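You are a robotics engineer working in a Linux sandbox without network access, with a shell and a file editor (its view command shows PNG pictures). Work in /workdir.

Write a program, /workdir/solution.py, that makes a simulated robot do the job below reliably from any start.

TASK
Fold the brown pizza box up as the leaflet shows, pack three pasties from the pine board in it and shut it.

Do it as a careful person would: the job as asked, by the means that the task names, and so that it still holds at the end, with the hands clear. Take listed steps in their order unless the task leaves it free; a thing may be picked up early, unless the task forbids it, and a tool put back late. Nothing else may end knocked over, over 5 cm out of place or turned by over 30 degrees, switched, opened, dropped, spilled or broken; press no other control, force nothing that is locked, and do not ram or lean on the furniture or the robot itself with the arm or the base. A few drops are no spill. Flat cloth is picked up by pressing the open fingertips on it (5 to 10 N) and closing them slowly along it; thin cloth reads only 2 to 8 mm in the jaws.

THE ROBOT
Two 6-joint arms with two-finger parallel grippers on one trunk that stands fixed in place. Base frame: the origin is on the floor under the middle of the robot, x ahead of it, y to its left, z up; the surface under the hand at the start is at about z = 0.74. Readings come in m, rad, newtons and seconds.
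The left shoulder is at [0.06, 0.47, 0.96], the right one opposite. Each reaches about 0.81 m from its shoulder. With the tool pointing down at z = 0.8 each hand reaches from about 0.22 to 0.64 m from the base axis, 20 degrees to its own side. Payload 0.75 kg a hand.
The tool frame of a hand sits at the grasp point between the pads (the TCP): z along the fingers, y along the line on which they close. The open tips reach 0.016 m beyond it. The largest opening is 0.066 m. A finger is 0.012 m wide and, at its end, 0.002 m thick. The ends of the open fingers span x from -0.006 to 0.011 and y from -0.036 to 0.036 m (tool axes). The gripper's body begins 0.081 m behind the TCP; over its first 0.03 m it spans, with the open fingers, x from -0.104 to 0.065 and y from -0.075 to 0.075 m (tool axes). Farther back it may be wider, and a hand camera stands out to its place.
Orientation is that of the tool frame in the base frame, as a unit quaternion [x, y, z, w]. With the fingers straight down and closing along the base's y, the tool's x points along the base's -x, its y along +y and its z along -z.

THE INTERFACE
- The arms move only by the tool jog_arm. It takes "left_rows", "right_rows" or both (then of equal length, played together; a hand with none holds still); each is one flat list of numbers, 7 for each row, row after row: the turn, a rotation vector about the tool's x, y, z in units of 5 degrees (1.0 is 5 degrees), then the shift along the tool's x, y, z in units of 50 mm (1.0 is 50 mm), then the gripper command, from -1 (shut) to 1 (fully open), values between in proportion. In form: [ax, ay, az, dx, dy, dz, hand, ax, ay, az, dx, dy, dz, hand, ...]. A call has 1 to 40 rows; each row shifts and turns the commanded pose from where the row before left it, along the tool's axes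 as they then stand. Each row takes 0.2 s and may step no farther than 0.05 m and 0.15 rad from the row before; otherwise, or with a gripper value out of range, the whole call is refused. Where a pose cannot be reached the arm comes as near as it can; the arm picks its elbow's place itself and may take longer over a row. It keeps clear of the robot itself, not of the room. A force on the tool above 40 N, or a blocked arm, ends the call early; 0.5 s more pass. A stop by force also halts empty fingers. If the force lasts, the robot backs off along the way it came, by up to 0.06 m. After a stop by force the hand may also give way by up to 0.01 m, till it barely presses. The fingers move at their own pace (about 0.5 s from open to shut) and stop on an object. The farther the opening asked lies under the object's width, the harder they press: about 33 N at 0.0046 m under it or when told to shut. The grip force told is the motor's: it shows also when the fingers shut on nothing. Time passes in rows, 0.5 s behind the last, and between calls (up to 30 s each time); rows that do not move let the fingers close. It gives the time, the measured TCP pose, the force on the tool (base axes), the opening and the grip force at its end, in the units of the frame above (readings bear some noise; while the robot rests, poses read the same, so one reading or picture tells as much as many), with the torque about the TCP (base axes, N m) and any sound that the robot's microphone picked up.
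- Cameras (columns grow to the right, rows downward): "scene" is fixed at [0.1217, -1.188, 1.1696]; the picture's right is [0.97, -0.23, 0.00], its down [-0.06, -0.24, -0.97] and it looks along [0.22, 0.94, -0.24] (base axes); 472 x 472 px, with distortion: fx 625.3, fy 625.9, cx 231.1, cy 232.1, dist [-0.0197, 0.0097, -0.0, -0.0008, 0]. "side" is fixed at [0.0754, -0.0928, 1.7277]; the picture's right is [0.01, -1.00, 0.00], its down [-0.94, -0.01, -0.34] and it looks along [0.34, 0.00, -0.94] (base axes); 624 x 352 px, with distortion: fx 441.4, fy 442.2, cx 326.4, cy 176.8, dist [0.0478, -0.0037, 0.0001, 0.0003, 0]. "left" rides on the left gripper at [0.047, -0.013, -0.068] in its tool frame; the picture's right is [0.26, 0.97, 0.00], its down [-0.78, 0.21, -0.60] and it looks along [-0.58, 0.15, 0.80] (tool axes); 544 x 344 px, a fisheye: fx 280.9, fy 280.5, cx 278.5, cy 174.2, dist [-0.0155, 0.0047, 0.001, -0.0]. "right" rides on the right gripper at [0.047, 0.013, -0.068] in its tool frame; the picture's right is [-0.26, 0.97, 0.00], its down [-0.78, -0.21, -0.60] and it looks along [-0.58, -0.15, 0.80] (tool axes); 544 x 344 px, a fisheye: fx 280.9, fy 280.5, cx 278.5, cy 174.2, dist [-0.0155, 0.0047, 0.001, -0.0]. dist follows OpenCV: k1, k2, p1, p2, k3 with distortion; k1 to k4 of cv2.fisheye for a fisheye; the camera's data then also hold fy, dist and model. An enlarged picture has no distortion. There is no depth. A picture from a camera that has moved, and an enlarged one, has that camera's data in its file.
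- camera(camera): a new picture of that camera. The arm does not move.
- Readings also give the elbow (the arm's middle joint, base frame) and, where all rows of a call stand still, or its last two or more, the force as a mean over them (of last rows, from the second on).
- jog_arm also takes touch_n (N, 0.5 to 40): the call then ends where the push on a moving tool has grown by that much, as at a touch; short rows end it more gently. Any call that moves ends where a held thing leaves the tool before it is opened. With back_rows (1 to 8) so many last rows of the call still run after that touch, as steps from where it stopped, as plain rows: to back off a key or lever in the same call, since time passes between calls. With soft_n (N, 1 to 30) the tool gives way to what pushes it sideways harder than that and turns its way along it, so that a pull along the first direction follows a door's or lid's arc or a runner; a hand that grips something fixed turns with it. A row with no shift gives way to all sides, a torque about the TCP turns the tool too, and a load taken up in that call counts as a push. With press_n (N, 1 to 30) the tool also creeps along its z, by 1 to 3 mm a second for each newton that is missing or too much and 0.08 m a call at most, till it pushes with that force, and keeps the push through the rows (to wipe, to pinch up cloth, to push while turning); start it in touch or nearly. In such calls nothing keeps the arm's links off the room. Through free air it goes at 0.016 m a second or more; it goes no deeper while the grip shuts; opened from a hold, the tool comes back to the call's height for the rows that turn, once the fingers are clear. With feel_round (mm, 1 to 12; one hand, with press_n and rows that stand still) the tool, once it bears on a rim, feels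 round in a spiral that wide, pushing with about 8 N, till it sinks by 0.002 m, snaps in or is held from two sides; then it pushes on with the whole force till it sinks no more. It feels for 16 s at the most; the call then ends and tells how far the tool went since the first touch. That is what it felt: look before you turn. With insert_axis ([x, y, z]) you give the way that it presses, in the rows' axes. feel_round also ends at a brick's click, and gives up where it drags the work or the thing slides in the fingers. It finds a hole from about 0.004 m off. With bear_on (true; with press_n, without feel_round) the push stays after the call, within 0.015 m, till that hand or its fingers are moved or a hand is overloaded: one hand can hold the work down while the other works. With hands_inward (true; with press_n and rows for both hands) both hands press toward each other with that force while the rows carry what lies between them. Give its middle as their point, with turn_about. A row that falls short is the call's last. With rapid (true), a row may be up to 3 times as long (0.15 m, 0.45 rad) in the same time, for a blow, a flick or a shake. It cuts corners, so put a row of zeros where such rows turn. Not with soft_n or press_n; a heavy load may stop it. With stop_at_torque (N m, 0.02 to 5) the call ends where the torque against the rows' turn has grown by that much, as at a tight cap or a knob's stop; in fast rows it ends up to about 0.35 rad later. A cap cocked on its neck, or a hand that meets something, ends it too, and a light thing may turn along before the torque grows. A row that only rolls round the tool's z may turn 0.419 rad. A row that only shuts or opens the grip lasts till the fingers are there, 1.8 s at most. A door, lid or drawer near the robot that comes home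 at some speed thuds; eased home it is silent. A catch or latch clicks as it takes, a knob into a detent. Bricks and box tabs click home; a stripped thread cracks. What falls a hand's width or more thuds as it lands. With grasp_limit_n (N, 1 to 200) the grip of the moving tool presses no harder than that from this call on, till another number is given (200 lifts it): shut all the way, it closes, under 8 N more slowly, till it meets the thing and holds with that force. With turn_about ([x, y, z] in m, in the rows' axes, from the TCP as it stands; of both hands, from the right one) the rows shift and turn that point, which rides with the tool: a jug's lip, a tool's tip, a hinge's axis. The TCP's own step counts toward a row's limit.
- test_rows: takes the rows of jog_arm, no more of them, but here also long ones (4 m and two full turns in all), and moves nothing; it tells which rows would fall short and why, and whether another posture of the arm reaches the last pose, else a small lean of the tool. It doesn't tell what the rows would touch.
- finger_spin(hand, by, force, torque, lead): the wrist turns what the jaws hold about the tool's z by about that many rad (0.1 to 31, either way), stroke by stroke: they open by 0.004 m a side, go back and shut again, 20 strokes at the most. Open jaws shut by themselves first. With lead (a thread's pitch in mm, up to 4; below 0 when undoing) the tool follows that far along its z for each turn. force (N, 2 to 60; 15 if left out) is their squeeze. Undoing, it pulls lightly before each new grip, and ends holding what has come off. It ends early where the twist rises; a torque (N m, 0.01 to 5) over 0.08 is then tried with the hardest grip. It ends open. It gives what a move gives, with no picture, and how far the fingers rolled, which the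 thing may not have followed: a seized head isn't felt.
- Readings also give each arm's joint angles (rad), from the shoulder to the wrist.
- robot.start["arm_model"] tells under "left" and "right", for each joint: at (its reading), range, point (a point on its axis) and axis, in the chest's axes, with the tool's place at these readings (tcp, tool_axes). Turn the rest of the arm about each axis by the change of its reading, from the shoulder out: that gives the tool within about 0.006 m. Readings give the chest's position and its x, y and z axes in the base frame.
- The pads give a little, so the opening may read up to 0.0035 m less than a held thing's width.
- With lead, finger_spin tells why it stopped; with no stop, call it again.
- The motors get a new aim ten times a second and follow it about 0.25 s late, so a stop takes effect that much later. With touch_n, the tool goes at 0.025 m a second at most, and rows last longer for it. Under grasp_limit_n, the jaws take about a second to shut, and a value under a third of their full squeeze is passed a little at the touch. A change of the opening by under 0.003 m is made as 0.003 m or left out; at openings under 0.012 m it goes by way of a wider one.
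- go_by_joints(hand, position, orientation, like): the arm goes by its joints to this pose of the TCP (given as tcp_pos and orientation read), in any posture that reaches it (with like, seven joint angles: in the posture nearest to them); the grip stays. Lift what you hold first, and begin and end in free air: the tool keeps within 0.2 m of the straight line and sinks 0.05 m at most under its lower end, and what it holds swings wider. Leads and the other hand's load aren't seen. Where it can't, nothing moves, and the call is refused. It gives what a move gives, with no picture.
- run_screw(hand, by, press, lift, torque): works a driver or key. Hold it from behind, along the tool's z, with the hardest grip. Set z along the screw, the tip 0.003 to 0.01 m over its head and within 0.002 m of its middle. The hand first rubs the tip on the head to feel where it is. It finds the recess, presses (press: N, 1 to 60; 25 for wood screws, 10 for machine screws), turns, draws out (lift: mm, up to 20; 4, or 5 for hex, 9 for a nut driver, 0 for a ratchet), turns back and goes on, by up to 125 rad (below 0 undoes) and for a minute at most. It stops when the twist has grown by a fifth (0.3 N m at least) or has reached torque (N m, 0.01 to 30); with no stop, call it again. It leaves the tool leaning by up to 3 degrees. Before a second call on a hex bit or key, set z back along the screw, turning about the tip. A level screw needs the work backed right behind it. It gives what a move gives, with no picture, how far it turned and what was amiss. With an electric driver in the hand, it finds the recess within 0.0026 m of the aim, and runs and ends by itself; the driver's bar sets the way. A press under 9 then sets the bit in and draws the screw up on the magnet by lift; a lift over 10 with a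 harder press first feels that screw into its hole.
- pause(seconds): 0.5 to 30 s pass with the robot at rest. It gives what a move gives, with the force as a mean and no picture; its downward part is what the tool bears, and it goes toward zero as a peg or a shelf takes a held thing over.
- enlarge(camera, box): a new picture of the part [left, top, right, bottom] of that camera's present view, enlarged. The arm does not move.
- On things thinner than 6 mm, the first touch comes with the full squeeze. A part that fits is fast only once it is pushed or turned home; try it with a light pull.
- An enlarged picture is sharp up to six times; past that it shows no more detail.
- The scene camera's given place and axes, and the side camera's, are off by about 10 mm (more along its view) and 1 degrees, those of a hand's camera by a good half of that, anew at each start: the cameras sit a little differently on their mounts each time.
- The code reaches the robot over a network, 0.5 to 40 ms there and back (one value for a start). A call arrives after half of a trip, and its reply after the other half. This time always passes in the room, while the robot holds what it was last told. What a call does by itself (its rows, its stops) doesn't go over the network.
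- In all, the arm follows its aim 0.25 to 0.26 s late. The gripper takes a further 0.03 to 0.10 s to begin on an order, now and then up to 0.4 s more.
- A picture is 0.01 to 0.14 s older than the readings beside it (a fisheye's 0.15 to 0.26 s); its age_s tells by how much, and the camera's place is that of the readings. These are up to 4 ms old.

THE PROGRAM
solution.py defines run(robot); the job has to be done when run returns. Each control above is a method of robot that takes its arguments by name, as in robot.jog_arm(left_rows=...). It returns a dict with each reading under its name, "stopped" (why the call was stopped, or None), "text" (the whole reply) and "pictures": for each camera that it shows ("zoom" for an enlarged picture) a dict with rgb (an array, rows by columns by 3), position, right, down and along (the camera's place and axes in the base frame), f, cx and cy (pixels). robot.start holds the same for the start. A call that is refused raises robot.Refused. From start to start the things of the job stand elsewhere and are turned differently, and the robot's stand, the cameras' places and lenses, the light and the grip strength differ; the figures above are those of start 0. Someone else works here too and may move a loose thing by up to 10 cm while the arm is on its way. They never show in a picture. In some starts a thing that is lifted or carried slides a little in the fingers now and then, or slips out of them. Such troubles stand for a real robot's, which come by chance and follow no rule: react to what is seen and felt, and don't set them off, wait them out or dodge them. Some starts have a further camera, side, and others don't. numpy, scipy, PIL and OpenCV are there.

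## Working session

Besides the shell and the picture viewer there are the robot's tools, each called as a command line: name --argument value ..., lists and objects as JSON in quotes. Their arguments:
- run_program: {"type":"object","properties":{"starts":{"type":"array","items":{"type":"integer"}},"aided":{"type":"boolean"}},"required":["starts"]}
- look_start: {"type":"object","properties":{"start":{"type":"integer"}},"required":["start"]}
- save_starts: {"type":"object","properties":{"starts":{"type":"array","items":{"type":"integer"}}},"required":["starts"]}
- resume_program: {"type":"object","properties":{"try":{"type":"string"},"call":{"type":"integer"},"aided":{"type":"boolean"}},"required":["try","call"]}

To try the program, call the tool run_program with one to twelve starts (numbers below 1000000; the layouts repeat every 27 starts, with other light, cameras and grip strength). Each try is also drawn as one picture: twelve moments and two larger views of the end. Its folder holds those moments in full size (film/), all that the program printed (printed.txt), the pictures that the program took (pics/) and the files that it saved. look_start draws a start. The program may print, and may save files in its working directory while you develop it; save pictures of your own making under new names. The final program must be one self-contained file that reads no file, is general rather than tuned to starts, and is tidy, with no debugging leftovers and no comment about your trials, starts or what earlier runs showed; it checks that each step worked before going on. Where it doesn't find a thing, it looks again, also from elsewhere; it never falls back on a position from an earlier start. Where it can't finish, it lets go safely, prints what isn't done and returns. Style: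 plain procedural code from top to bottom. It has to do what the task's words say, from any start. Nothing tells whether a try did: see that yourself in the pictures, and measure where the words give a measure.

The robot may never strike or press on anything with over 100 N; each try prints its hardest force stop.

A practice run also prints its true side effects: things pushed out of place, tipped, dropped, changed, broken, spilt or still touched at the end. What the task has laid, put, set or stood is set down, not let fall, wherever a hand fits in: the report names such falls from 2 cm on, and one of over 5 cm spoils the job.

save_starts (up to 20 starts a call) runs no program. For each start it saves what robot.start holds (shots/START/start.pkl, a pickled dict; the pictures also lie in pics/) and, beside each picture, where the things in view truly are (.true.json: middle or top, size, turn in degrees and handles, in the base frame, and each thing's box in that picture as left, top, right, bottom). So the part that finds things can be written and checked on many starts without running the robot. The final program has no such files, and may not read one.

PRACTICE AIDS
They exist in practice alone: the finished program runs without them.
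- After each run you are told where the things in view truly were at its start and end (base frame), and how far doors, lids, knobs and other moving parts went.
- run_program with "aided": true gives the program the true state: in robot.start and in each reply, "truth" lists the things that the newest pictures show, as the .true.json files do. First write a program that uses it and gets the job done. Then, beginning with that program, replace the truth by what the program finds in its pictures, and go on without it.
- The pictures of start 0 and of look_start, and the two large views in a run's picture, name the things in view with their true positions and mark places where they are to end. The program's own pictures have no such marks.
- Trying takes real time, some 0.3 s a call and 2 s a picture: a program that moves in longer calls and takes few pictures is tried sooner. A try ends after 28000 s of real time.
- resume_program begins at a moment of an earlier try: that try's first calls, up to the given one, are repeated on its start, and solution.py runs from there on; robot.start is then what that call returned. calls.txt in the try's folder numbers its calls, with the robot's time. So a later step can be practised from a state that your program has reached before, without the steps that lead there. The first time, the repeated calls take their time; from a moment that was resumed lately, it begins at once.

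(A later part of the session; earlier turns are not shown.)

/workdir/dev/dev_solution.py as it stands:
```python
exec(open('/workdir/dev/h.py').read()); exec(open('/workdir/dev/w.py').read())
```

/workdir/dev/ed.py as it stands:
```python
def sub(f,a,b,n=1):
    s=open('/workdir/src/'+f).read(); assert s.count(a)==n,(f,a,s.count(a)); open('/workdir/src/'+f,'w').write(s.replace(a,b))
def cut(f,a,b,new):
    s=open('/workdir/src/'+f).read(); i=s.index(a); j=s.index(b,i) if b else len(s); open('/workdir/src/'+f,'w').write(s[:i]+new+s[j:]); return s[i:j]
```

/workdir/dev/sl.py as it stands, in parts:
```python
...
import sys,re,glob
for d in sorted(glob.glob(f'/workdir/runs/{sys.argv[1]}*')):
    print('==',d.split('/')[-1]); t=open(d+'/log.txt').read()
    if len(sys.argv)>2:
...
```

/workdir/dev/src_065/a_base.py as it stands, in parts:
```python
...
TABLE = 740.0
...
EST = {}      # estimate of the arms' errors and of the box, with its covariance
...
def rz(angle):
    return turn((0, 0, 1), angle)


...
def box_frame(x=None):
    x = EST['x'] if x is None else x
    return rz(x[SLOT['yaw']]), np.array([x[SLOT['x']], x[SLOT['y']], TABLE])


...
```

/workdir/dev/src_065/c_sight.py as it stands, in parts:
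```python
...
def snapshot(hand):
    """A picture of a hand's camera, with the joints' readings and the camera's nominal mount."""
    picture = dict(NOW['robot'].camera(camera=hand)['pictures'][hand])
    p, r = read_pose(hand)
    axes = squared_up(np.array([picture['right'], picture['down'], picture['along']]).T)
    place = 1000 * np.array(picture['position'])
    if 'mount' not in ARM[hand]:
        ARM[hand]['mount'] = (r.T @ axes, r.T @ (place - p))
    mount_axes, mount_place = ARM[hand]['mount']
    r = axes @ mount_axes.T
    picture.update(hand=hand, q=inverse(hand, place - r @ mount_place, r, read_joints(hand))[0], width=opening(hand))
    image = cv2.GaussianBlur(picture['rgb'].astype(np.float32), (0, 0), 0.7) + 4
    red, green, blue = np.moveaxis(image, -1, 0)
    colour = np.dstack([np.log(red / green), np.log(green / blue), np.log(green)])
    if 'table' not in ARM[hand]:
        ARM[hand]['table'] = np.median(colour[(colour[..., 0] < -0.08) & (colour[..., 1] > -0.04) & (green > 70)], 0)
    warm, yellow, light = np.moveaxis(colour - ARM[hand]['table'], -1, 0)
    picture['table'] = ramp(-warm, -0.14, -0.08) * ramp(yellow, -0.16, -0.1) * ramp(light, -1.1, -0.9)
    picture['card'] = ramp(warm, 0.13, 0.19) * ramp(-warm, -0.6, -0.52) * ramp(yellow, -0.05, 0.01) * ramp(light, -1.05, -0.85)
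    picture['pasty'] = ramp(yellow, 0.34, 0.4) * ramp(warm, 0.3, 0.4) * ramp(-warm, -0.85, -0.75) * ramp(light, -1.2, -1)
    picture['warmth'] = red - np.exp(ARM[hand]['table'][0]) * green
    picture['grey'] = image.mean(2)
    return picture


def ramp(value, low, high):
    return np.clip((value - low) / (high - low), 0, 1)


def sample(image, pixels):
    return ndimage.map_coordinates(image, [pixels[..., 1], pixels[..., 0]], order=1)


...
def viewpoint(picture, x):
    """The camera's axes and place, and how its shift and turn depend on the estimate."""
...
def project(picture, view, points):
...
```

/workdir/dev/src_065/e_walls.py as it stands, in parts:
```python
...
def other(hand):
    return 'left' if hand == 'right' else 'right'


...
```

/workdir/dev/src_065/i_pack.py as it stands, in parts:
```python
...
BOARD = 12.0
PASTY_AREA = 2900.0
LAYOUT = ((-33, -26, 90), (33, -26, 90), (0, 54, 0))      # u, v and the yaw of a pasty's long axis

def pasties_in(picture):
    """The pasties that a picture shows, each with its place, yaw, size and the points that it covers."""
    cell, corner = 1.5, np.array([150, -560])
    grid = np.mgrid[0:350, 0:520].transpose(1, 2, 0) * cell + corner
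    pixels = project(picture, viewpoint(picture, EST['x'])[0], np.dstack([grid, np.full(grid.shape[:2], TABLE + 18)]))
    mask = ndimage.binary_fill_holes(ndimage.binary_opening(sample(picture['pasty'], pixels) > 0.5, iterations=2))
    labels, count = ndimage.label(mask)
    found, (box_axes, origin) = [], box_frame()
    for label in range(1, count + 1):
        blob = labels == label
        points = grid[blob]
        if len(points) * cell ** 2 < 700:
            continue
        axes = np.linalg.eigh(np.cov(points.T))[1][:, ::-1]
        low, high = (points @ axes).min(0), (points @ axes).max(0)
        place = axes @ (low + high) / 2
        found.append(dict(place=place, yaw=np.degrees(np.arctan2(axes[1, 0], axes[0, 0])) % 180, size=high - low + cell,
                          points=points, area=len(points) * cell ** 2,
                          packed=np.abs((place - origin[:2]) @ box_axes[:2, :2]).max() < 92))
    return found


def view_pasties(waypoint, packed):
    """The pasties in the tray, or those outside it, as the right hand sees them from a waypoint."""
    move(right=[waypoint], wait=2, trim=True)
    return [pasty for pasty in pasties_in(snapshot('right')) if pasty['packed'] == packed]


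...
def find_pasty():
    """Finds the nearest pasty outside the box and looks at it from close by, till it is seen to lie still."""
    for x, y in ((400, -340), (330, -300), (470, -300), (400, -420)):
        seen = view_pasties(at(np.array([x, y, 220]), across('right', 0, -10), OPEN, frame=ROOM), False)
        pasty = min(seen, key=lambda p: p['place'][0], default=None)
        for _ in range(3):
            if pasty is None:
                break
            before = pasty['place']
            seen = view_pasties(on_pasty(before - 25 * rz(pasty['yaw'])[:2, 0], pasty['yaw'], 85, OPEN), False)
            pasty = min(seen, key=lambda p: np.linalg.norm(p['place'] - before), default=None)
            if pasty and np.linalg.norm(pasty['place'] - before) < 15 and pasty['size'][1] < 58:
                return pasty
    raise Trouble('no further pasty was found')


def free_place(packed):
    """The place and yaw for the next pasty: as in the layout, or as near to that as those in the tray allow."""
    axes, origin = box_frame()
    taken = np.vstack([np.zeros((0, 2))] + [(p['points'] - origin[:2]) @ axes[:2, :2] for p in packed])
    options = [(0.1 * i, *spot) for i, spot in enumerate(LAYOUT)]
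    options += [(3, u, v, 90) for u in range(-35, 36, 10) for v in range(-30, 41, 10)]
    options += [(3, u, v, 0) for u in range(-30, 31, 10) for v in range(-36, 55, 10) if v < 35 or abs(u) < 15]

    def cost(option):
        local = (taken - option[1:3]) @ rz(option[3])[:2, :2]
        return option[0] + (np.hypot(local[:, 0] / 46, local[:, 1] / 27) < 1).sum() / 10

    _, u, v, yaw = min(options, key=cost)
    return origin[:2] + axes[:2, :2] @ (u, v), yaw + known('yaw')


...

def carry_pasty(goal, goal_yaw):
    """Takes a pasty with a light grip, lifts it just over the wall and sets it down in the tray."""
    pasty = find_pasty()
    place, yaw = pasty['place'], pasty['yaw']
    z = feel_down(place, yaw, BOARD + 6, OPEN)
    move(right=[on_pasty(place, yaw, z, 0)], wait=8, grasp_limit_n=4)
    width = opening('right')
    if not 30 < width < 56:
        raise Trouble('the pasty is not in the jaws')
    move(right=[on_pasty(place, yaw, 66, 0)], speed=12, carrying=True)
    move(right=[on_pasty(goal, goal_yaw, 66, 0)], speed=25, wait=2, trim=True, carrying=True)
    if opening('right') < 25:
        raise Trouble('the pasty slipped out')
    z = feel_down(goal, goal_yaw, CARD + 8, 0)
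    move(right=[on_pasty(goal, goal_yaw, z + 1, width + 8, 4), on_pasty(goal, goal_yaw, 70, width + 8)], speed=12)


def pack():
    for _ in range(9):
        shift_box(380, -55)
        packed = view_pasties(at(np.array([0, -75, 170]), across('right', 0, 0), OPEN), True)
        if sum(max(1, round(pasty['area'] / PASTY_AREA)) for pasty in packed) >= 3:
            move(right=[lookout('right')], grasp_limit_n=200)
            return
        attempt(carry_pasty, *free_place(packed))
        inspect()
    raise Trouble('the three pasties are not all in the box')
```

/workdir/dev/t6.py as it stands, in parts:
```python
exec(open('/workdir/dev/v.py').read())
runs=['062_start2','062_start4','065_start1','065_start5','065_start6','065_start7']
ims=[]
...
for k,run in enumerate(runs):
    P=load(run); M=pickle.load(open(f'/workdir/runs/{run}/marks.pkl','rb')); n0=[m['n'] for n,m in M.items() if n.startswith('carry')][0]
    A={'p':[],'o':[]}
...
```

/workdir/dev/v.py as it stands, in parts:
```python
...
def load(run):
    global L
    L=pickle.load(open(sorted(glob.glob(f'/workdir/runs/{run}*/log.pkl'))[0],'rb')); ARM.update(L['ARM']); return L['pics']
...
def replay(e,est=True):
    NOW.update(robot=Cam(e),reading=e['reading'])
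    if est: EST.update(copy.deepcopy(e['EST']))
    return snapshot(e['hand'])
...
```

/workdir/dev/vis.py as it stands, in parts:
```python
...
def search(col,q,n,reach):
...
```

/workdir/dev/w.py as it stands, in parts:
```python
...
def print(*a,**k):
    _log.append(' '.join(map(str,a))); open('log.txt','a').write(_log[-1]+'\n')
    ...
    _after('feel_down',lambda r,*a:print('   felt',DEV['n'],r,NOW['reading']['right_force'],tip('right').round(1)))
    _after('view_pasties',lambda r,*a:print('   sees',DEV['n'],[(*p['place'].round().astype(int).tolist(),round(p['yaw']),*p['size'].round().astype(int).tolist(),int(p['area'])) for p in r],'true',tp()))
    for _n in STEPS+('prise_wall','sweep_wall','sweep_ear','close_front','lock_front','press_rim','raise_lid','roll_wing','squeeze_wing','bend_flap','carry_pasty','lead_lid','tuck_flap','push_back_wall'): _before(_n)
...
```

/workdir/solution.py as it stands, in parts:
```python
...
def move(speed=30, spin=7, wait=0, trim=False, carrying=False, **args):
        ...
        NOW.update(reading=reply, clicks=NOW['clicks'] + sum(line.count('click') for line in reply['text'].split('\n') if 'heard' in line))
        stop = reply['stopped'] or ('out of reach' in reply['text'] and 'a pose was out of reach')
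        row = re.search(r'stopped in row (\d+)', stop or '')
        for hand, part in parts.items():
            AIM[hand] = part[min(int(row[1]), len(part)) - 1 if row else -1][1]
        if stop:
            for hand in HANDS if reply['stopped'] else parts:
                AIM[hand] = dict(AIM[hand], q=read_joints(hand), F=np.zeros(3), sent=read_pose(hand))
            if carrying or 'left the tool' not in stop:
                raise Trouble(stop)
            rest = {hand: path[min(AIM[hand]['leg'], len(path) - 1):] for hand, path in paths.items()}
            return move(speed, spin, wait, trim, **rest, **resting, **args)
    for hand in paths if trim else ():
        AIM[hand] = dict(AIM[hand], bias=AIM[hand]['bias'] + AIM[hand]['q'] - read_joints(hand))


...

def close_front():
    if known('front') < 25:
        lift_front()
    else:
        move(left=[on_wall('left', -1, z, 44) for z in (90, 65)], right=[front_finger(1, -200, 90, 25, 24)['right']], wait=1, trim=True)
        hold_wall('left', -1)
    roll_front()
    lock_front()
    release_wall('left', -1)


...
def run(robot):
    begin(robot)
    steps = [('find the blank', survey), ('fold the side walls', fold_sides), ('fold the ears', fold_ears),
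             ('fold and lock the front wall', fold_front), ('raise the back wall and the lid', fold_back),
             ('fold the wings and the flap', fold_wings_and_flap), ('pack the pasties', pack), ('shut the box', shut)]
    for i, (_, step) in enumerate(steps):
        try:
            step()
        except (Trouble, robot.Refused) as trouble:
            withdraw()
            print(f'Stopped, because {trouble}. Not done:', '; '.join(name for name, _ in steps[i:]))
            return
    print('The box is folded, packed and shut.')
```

View /workdir/t.png

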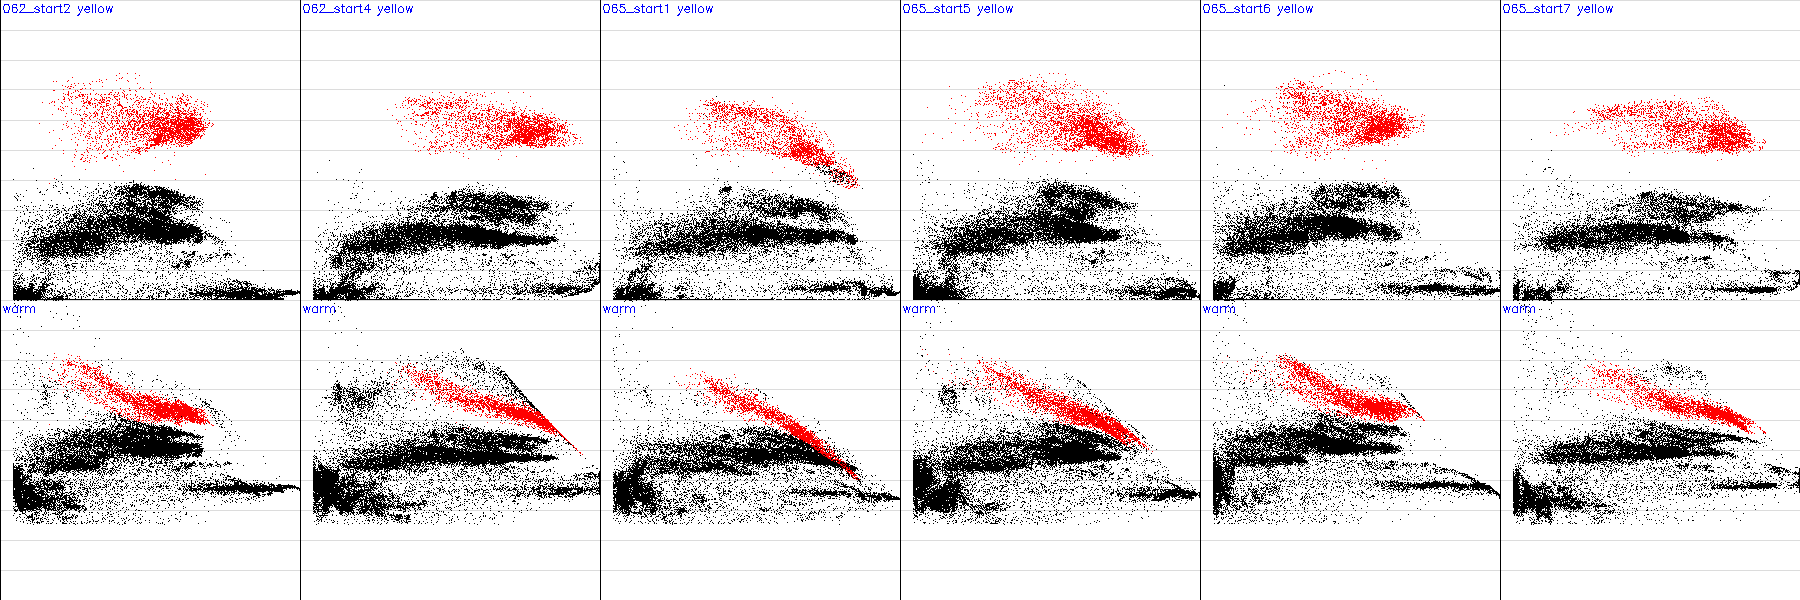

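```bash
cd /workdir; cat > /tmp/e.py <<'E'
exec(open('/workdir/dev/ed.py').read())
sub('c_sight.py',"""    picture['pasty'] = ramp(yellow, 0.34, 0.4) * ramp(warm, 0.3, 0.4) * ramp(-warm, -0.85, -0.75) * ramp(light, -1.2, -1)
""","""    glare = ramp(green, 165, 225)
    picture['pasty'] = ramp(yellow + 0.1 * glare, 0.32, 0.38) * ramp(warm + 0.15 * glare, 0.3, 0.4) * ramp(-warm, -0.85, -0.75) \\
        * ramp(light, -1.2, -1)
""")
cut('i_pack.py',"PASTY_AREA","LAYOUT","PASTY = np.array([47.0, 23.0])                            # half its length and half its width\n")
cut('i_pack.py',"def pasties_in","def view_pasties",'''def outline_of(points):
    """Place, yaw and size of a patch of points."""
    axes = np.linalg.eigh(np.cov(points.T))[1][:, ::-1]
    low, high = (points @ axes).min(0), (points @ axes).max(0)
    return dict(place=axes @ (low + high) / 2, yaw=np.degrees(np.arctan2(axes[1, 0], axes[0, 0])) % 180, size=high - low, points=points)


def spread_about(points, place, yaw):
    """How far points lie from a pasty's middle, its edge being 1."""
    return np.linalg.norm((points - place) @ rz(yaw)[:2, :2] / PASTY, axis=1)


def split(points, count):
    """Shares a patch of points out among this many pasties that touch each other."""
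    fits = []
    for yaw in range(0, 180, 15 if count > 1 else 180):
        owners = np.argsort(np.argsort(points @ rz(yaw)[:2, 0])) * count // len(points)
        for _ in range(8):
            parts = [outline_of(points[owners == i]) for i in range(count) if (owners == i).sum() > 20]
            spreads = np.array([spread_about(points, part['points'].mean(0), part['yaw']) for part in parts])
            owners = spreads.argmin(0)
        fits.append(((spreads.min(0) ** 4).sum(), parts))
    return min(fits, key=lambda fit: fit[0])[1]


def pasties_in(picture):
    """The pasties that a picture shows."""
    cell, corner = 1.5, np.array([150, -560])
    grid = np.mgrid[0:350, 0:520].transpose(1, 2, 0) * cell + corner
    pixels = project(picture, viewpoint(picture, EST['x'])[0], np.dstack([grid, np.full(grid.shape[:2], TABLE + 18)]))
    mask = ndimage.binary_opening(ndimage.binary_fill_holes(sample(picture['pasty'], pixels) > 0.5), iterations=2)
    labels, count = ndimage.label(mask)
    found = []
    for points in [grid[labels == label] for label in range(1, count + 1)]:
        share = len(points) * cell ** 2 / (np.pi * PASTY.prod())
        if 0.2 < share < 3.5:
            found += split(points, max(1, int(share + 0.6)))
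    return found


def in_tray(pasty):
    axes, origin = box_frame()
    return np.abs((pasty['place'] - origin[:2]) @ axes[:2, :2]).max() < 92


''')
sub('i_pack.py',"if pasty['packed'] == packed]","if in_tray(pasty) == packed]")
sub('i_pack.py',"before - 25 * rz","before - 40 * rz")
sub('i_pack.py',"""    def cost(option):
        local = (taken - option[1:3]) @ rz(option[3])[:2, :2]
        return option[0] + (np.hypot(local[:, 0] / 46, local[:, 1] / 27) < 1).sum() / 10

    _, u, v, yaw = min(options, key=cost)
""","""    _, u, v, yaw = min(options, key=lambda o: o[0] + (spread_about(taken, o[1:3], o[3]) < 1.1).sum() / 10)
""")
sub('i_pack.py',"""    options += [(3, u, v, 0) for u in range(-30, 31, 10) for v in range(-36, 55, 10) if v < 35 or abs(u) < 15]

""","""    options += [(3, u, v, 0) for u in range(-30, 31, 10) for v in range(-36, 55, 10) if v < 35 or abs(u) < 15]
""")
sub('i_pack.py',"if sum(max(1, round(pasty['area'] / PASTY_AREA)) for pasty in packed) >= 3:","if len(packed) >= 3:")
sub('k_shut.py',"> 174","> 171")
E
python /tmp/e.py; sed -i "s/int(p\['area'\])/int(len(p['points'])*2.25)/" dev/w.py
cat > dev/t5.py <<'E'
exec(open('/workdir/dev/v.py').read())
import sys
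for run in ['062_start2','062_start4','065_start1','065_start5','065_start6','065_start7']:
    P=load(run); M=pickle.load(open(f'/workdir/runs/{run}/marks.pkl','rb')); n0=[m['n'] for n,m in M.items() if n.startswith('carry')][0]; n1=[m['n'] for n,m in M.items() if n.startswith('shut')][0]
    print(run)
    for e in P:
        if e['hand']=='right' and n0<e['n']<n1 and not any(q['n']==e['n']-1 for q in P):
            p=replay(e); print('  ',e['n'],[(*q['place'].round().astype(int).tolist(),round(q['yaw']),*q['size'].round().astype(int).tolist(),int(len(q['points'])*2.25)) for q in pasties_in(p)])
# touching pasties
rng=np.random.default_rng(0); g=np.mgrid[-150:150:1.5,-150:150:1.5].reshape(2,-1).T
for k in range(8):
    y=rng.uniform(0,180) if k>3 else rng.uniform(-10,10); d=rz(rng.uniform(0,360) if k>3 else 90+rng.uniform(-20,20))[:2,0]; a=spread_about(g,(0,0),0)<1
    for t in np.arange(120,0,-1):
        b=spread_about(g,d*t,y)<1
        if (a&b).sum()>40: break
    print((d*t).round(),round(y%180),[(q['place'].round().tolist(),round(q['yaw'])) for q in split(g[a|b],2)])
E
python dev/t5.py | cut -c1-170 | tr -d ' '
```

```text
062_start2
267[(323,-311,74,91,45,2828),(401,-329,72,93,46,3528),(479,-347,81,95,48,3640)]
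269[(322,-307,83,92,45,3381),(400,-324,80,93,50,2382),(477,-353,45,75,53,2738)]
285[(350,-83,89,89,41,2979)]
287[(350,-83,96,75,41,2569),(401,-328,71,94,46,3577),(479,-347,80,95,48,3703)]
289[(399,-327,71,93,47,3395),(477,-344,87,95,49,2551)]
304[(352,-81,90,86,41,2967),(413,-81,91,90,44,3197)]
306[(350,-82,96,74,42,2520),(412,-81,94,74,43,2529),(478,-347,80,95,46,3609)]
308[(476,-347,79,93,47,3413)]
323[(352,-85,89,87,41,2938),(381,-3,1,87,50,3521),(412,-84,91,89,43,3145)]
062_start4
226[(376,-297,92,92,44,3370),(456,-304,81,93,46,3507),(534,-310,93,93,47,3210)]
228[(376,-297,92,90,44,3316),(450,-313,60,76,48,2445),(537,-312,81,92,55,3908)]
245[]
247[(379,-233,101,75,43,2691),(455,-304,81,93,47,3512),(533,-310,96,93,49,3012)]
249[(379,-233,100,77,44,2693),(454,-286,110,62,49,1932),(534,-300,99,76,54,3082)]
266[(349,-84,90,83,41,2844)]
268[(348,-83,98,72,40,2351),(456,-304,80,92,45,3433),(534,-314,91,87,46,2781)]
270[(455,-306,80,91,44,3271),(532,-311,95,91,48,2405)]
290[(350,-85,89,84,41,2821),(412,-85,91,86,43,3021)]
292[(348,-84,98,71,41,2344),(411,-84,96,70,40,2328),(533,-311,95,91,48,2931)]
294[(176,-28,129,99,37,2657),(405,-67,144,41,32,895),(535,-311,88,90,46,3372)]
311[(349,-84,90,84,41,2841),(383,-6,2,87,50,3458),(411,-85,91,86,42,3028)]
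065_start1
245[(384,-352,109,93,44,3406),(461,-334,99,91,46,3429),(537,-317,113,93,46,2787)]
247[(385,-355,108,89,45,3271),(461,-347,78,74,48,2310),(540,-322,98,87,51,3438)]
265[(346,-79,98,85,41,2839)]
267[(345,-80,103,73,41,2313),(459,-336,98,93,46,3438),(535,-318,114,91,46,2535)]
269[(419,-343,98,88,45,3145),(538,-333,77,66,46,2016)]
271[(396,-349,98,90,45,3287),(538,-332,80,68,49,2232)]
273[(396,-349,98,90,45,3262),(539,-336,56,54,43,1572)]
292[(346,-82,97,83,41,2810),(409,-82,98,84,43,2961)]
294[(346,-79,103,74,42,2403),(410,-78,99,73,43,2486),(535,-318,112,91,45,2803)]
296[(338,-56,156,40,26,756),(406,-56,156,36,26,681),(538,-319,106,92,45,3334)]
316[(346,-79,97,85,41,2891),(376,0,180,87,49,3399),(409,-80,96,87,43,3055)]
065_start5
263[(375,-307,72,93,45,3402),(448,-339,62,95,49,3663),(520,-370,71,95,46,3507)]
265[(374,-307,72,92,46,3314),(446,-337,64,93,47,2925),(521,-371,65,95,53,3955)]
282[(350,-83,91,87,41,2934)]
284[(350,-82,97,72,42,2466),(448,-339,62,93,48,3622),(519,-370,70,95,45,3557)]
286[(447,-339,63,91,46,3413),(521,-369,76,94,50,2785)]
304[(351,-82,91,86,42,2965),(413,-84,90,87,44,3132)]
306[(351,-82,98,72,41,2378),(413,-82,96,71,42,2360),(519,-370,70,95,46,3525)]
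308[(519,-371,70,92,47,3415)]
325[(352,-82,90,86,41,2967),(382,-1,2,89,50,3586),(413,-84,90,89,44,3165)]
065_start6
249[(365,-295,93,92,44,3350),(445,-296,84,93,47,3593),(521,-300,92,93,44,3228)]
251[(364,-293,94,93,46,3354),(443,-295,89,93,48,2706),(523,-305,74,86,58,3498)]
269[(349,-80,92,86,42,2974)]
271[(347,-82,97,74,42,2587),(444,-296,84,93,47,3602),(521,-299,93,95,43,3303)]
273[(343,-65,139,43,33,967),(443,-297,83,93,47,3451),(521,-299,97,93,47,2376)]
289[(350,-80,92,86,41,2943),(412,-81,91,88,43,3105)]
291[(348,-82,99,75,41,2466),(412,-82,95,73,41,2481),(520,-300,92,95,43,3384)]
293[(409,-65,144,43,32,960),(522,-301,91,92,45,3357)]
310[(350,-81,92,86,42,2967),(376,-2,2,89,51,3523),(413,-81,91,88,44,3109)]
065_start7
254[(290,-326,76,92,46,3440),(365,-356,64,93,44,3357),(439,-386,72,94,47,3566)]
256[(291,-327,74,92,44,3260),(359,-361,54,79,47,2720),(442,-385,67,96,53,3962)]
275[(349,-80,91,84,41,2893)]
277[(364,-356,64,93,44,3406),(347,-81,98,76,41,2495),(438,-385,72,91,47,3561)]
279[(365,-355,64,93,44,3305),(439,-384,78,92,49,2749)]
298[(349,-81,91,87,41,2904),(414,-79,91,86,43,3033)]
300[(347,-79,99,76,41,2497),(412,-79,94,78,41,2605),(437,-384,72,93,46,3552)]
302[(438,-386,72,93,44,3305)]
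320[(349,-81,91,86,40,2873),(384,-3,2,87,50,3543),(414,-80,92,87,43,3080)]
[7.42.]3[([-0.0,-1.0],180),([7.0,43.0],2)]
[15.42.]171[([-0.0,-0.0],180),([15.0,42.0],171)]
[-12.41.]6[([0.0,-0.0],0),([-12.0,42.0],6)]
[-7.41.]2[([0.0,-1.0],0),([-7.0,43.0],2)]
[62.-27.]98[([-1.0,-0.0],0),([62.0,-27.0],97)]
[75.1.]147[([-1.0,0.0],179),([75.0,1.0],146)]
[67.14.]154[([0.0,0.0],179),([68.0,14.0],154)]
[23.46.]131[([0.0,0.0],179),([23.0,47.0],132)]
```

```bash
cd /workdir; cat > /tmp/e.py <<'E'
exec(open('/workdir/dev/ed.py').read())
sub('i_pack.py',"np.array([150, -560])","np.array([195, -560])")
sub('i_pack.py',"grid = np.mgrid[0:350, 0:520]","grid = np.mgrid[0:320, 0:520]")
sub('i_pack.py',"if 0.2 < share < 3.5:","if 0.2 < share < 3.5 and points[:, 0].min() > corner[0] + 3:")
sub('i_pack.py','''"""The pasties that a picture shows."""''','''"""The pasties that a picture shows; what reaches over the table's near edge is the floor."""''')
E
python /tmp/e.py; python dev/t5.py | cut -c1-170 | tr -d ' ' | grep -A12 062_start4 | tail -3
cat > dev/an.py <<'E'
# anomalies only: an.py run
import sys,re,glob,collections
for d in sorted(glob.glob(f'/workdir/runs/{sys.argv[1]}*'),key=lambda d:int(d.split('start')[-1])):
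    t=open(d+'/log.txt').read(); marks=re.findall(r'\[(\S+)#\d+: call',t); c=collections.Counter(marks)
    print('==',d.split('/')[-1],'repeats',{k:v for k,v in c.items() if v>(3 if k=='carry_pasty' else 1)})
    cur=''; lows=[]
    for l in t.split('\n'):
        m=re.match(r'\[(\S+): call (\d+)',l)
        if m: cur=m[1]
        elif l.startswith('  !!'):
            if 'click' not in l and not ('left the tool' in l and cur.startswith('close_front')): print('  ',cur,l[4:110])
        elif l.startswith('     est'):
            if 'FAILED' in l: print('  ',cur,l.replace(', ',',')[5:150])
        elif l.startswith('   true'):
            m=re.search(r'box (-?\d+),(-?\d+),(-?\d+).* est (\S+),(\S+),(\S+)',l)
            if m:
                v=list(map(float,m.groups())); lows.append((max(abs(v[0]-v[3]),abs(v[1]-v[4])),cur))
        elif l and not l.startswith(('   felt','   sees','   slid','[(','The box is f')): print('  ',cur,l[:150])
    ears=[m[1] for m in re.finditer(r'sweep_ear.*\n(?:.*\n)*?   true (.*) box',t)][-1:]
    print('   max err %.0f at %s;'%max(lows),ears,[l for l in t.split('\n') if l.startswith('   true')][-1][8:50])
E
python dev/an.py 065; cp dev/dev_solution.py solution.py
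```

```text
292[(348,-84,98,71,41,2344),(411,-84,96,70,40,2328),(533,-311,95,91,48,2931)]
294[(405,-67,144,41,32,895),(535,-311,88,90,46,3372)]
311[(349,-84,90,84,41,2841),(383,-6,2,87,50,3458),(411,-85,91,86,42,3028)]
== 065_start1 repeats {}
   max err 6 at carry_pasty#26; ['ne=86 nfe=83 nbe=89 fa=84 ffe=86 fbe=85'] fr=89 ri=88 in=91 ba=88 li=92 fl=88 ne=89 
== 065_start5 repeats {'prise_wall-1': 2}
   max err 6 at carry_pasty#27; ['ne=86 nfe=83 nbe=89 fa=83 ffe=83 fbe=87'] fr=89 ri=83 in=96 ba=87 li=93 fl=87 ne=89 
== 065_start6 repeats {'tuck_flap': 3}
   max err 8 at press_rim#14; ['ne=87 nfe=81 nbe=88 fa=83 ffe=86 fbe=87'] fr=89 ri=90 in=90 ba=87 li=93 fl=87 ne=89 
== 065_start7 repeats {'prise_wall1': 2}
   max err 3 at tuck_flap#30; ['ne=88 nfe=81 nbe=89 fa=84 ffe=84 fbe=88'] fr=89 ri=90 in=90 ba=87 li=92 fl=87 ne=89 
```

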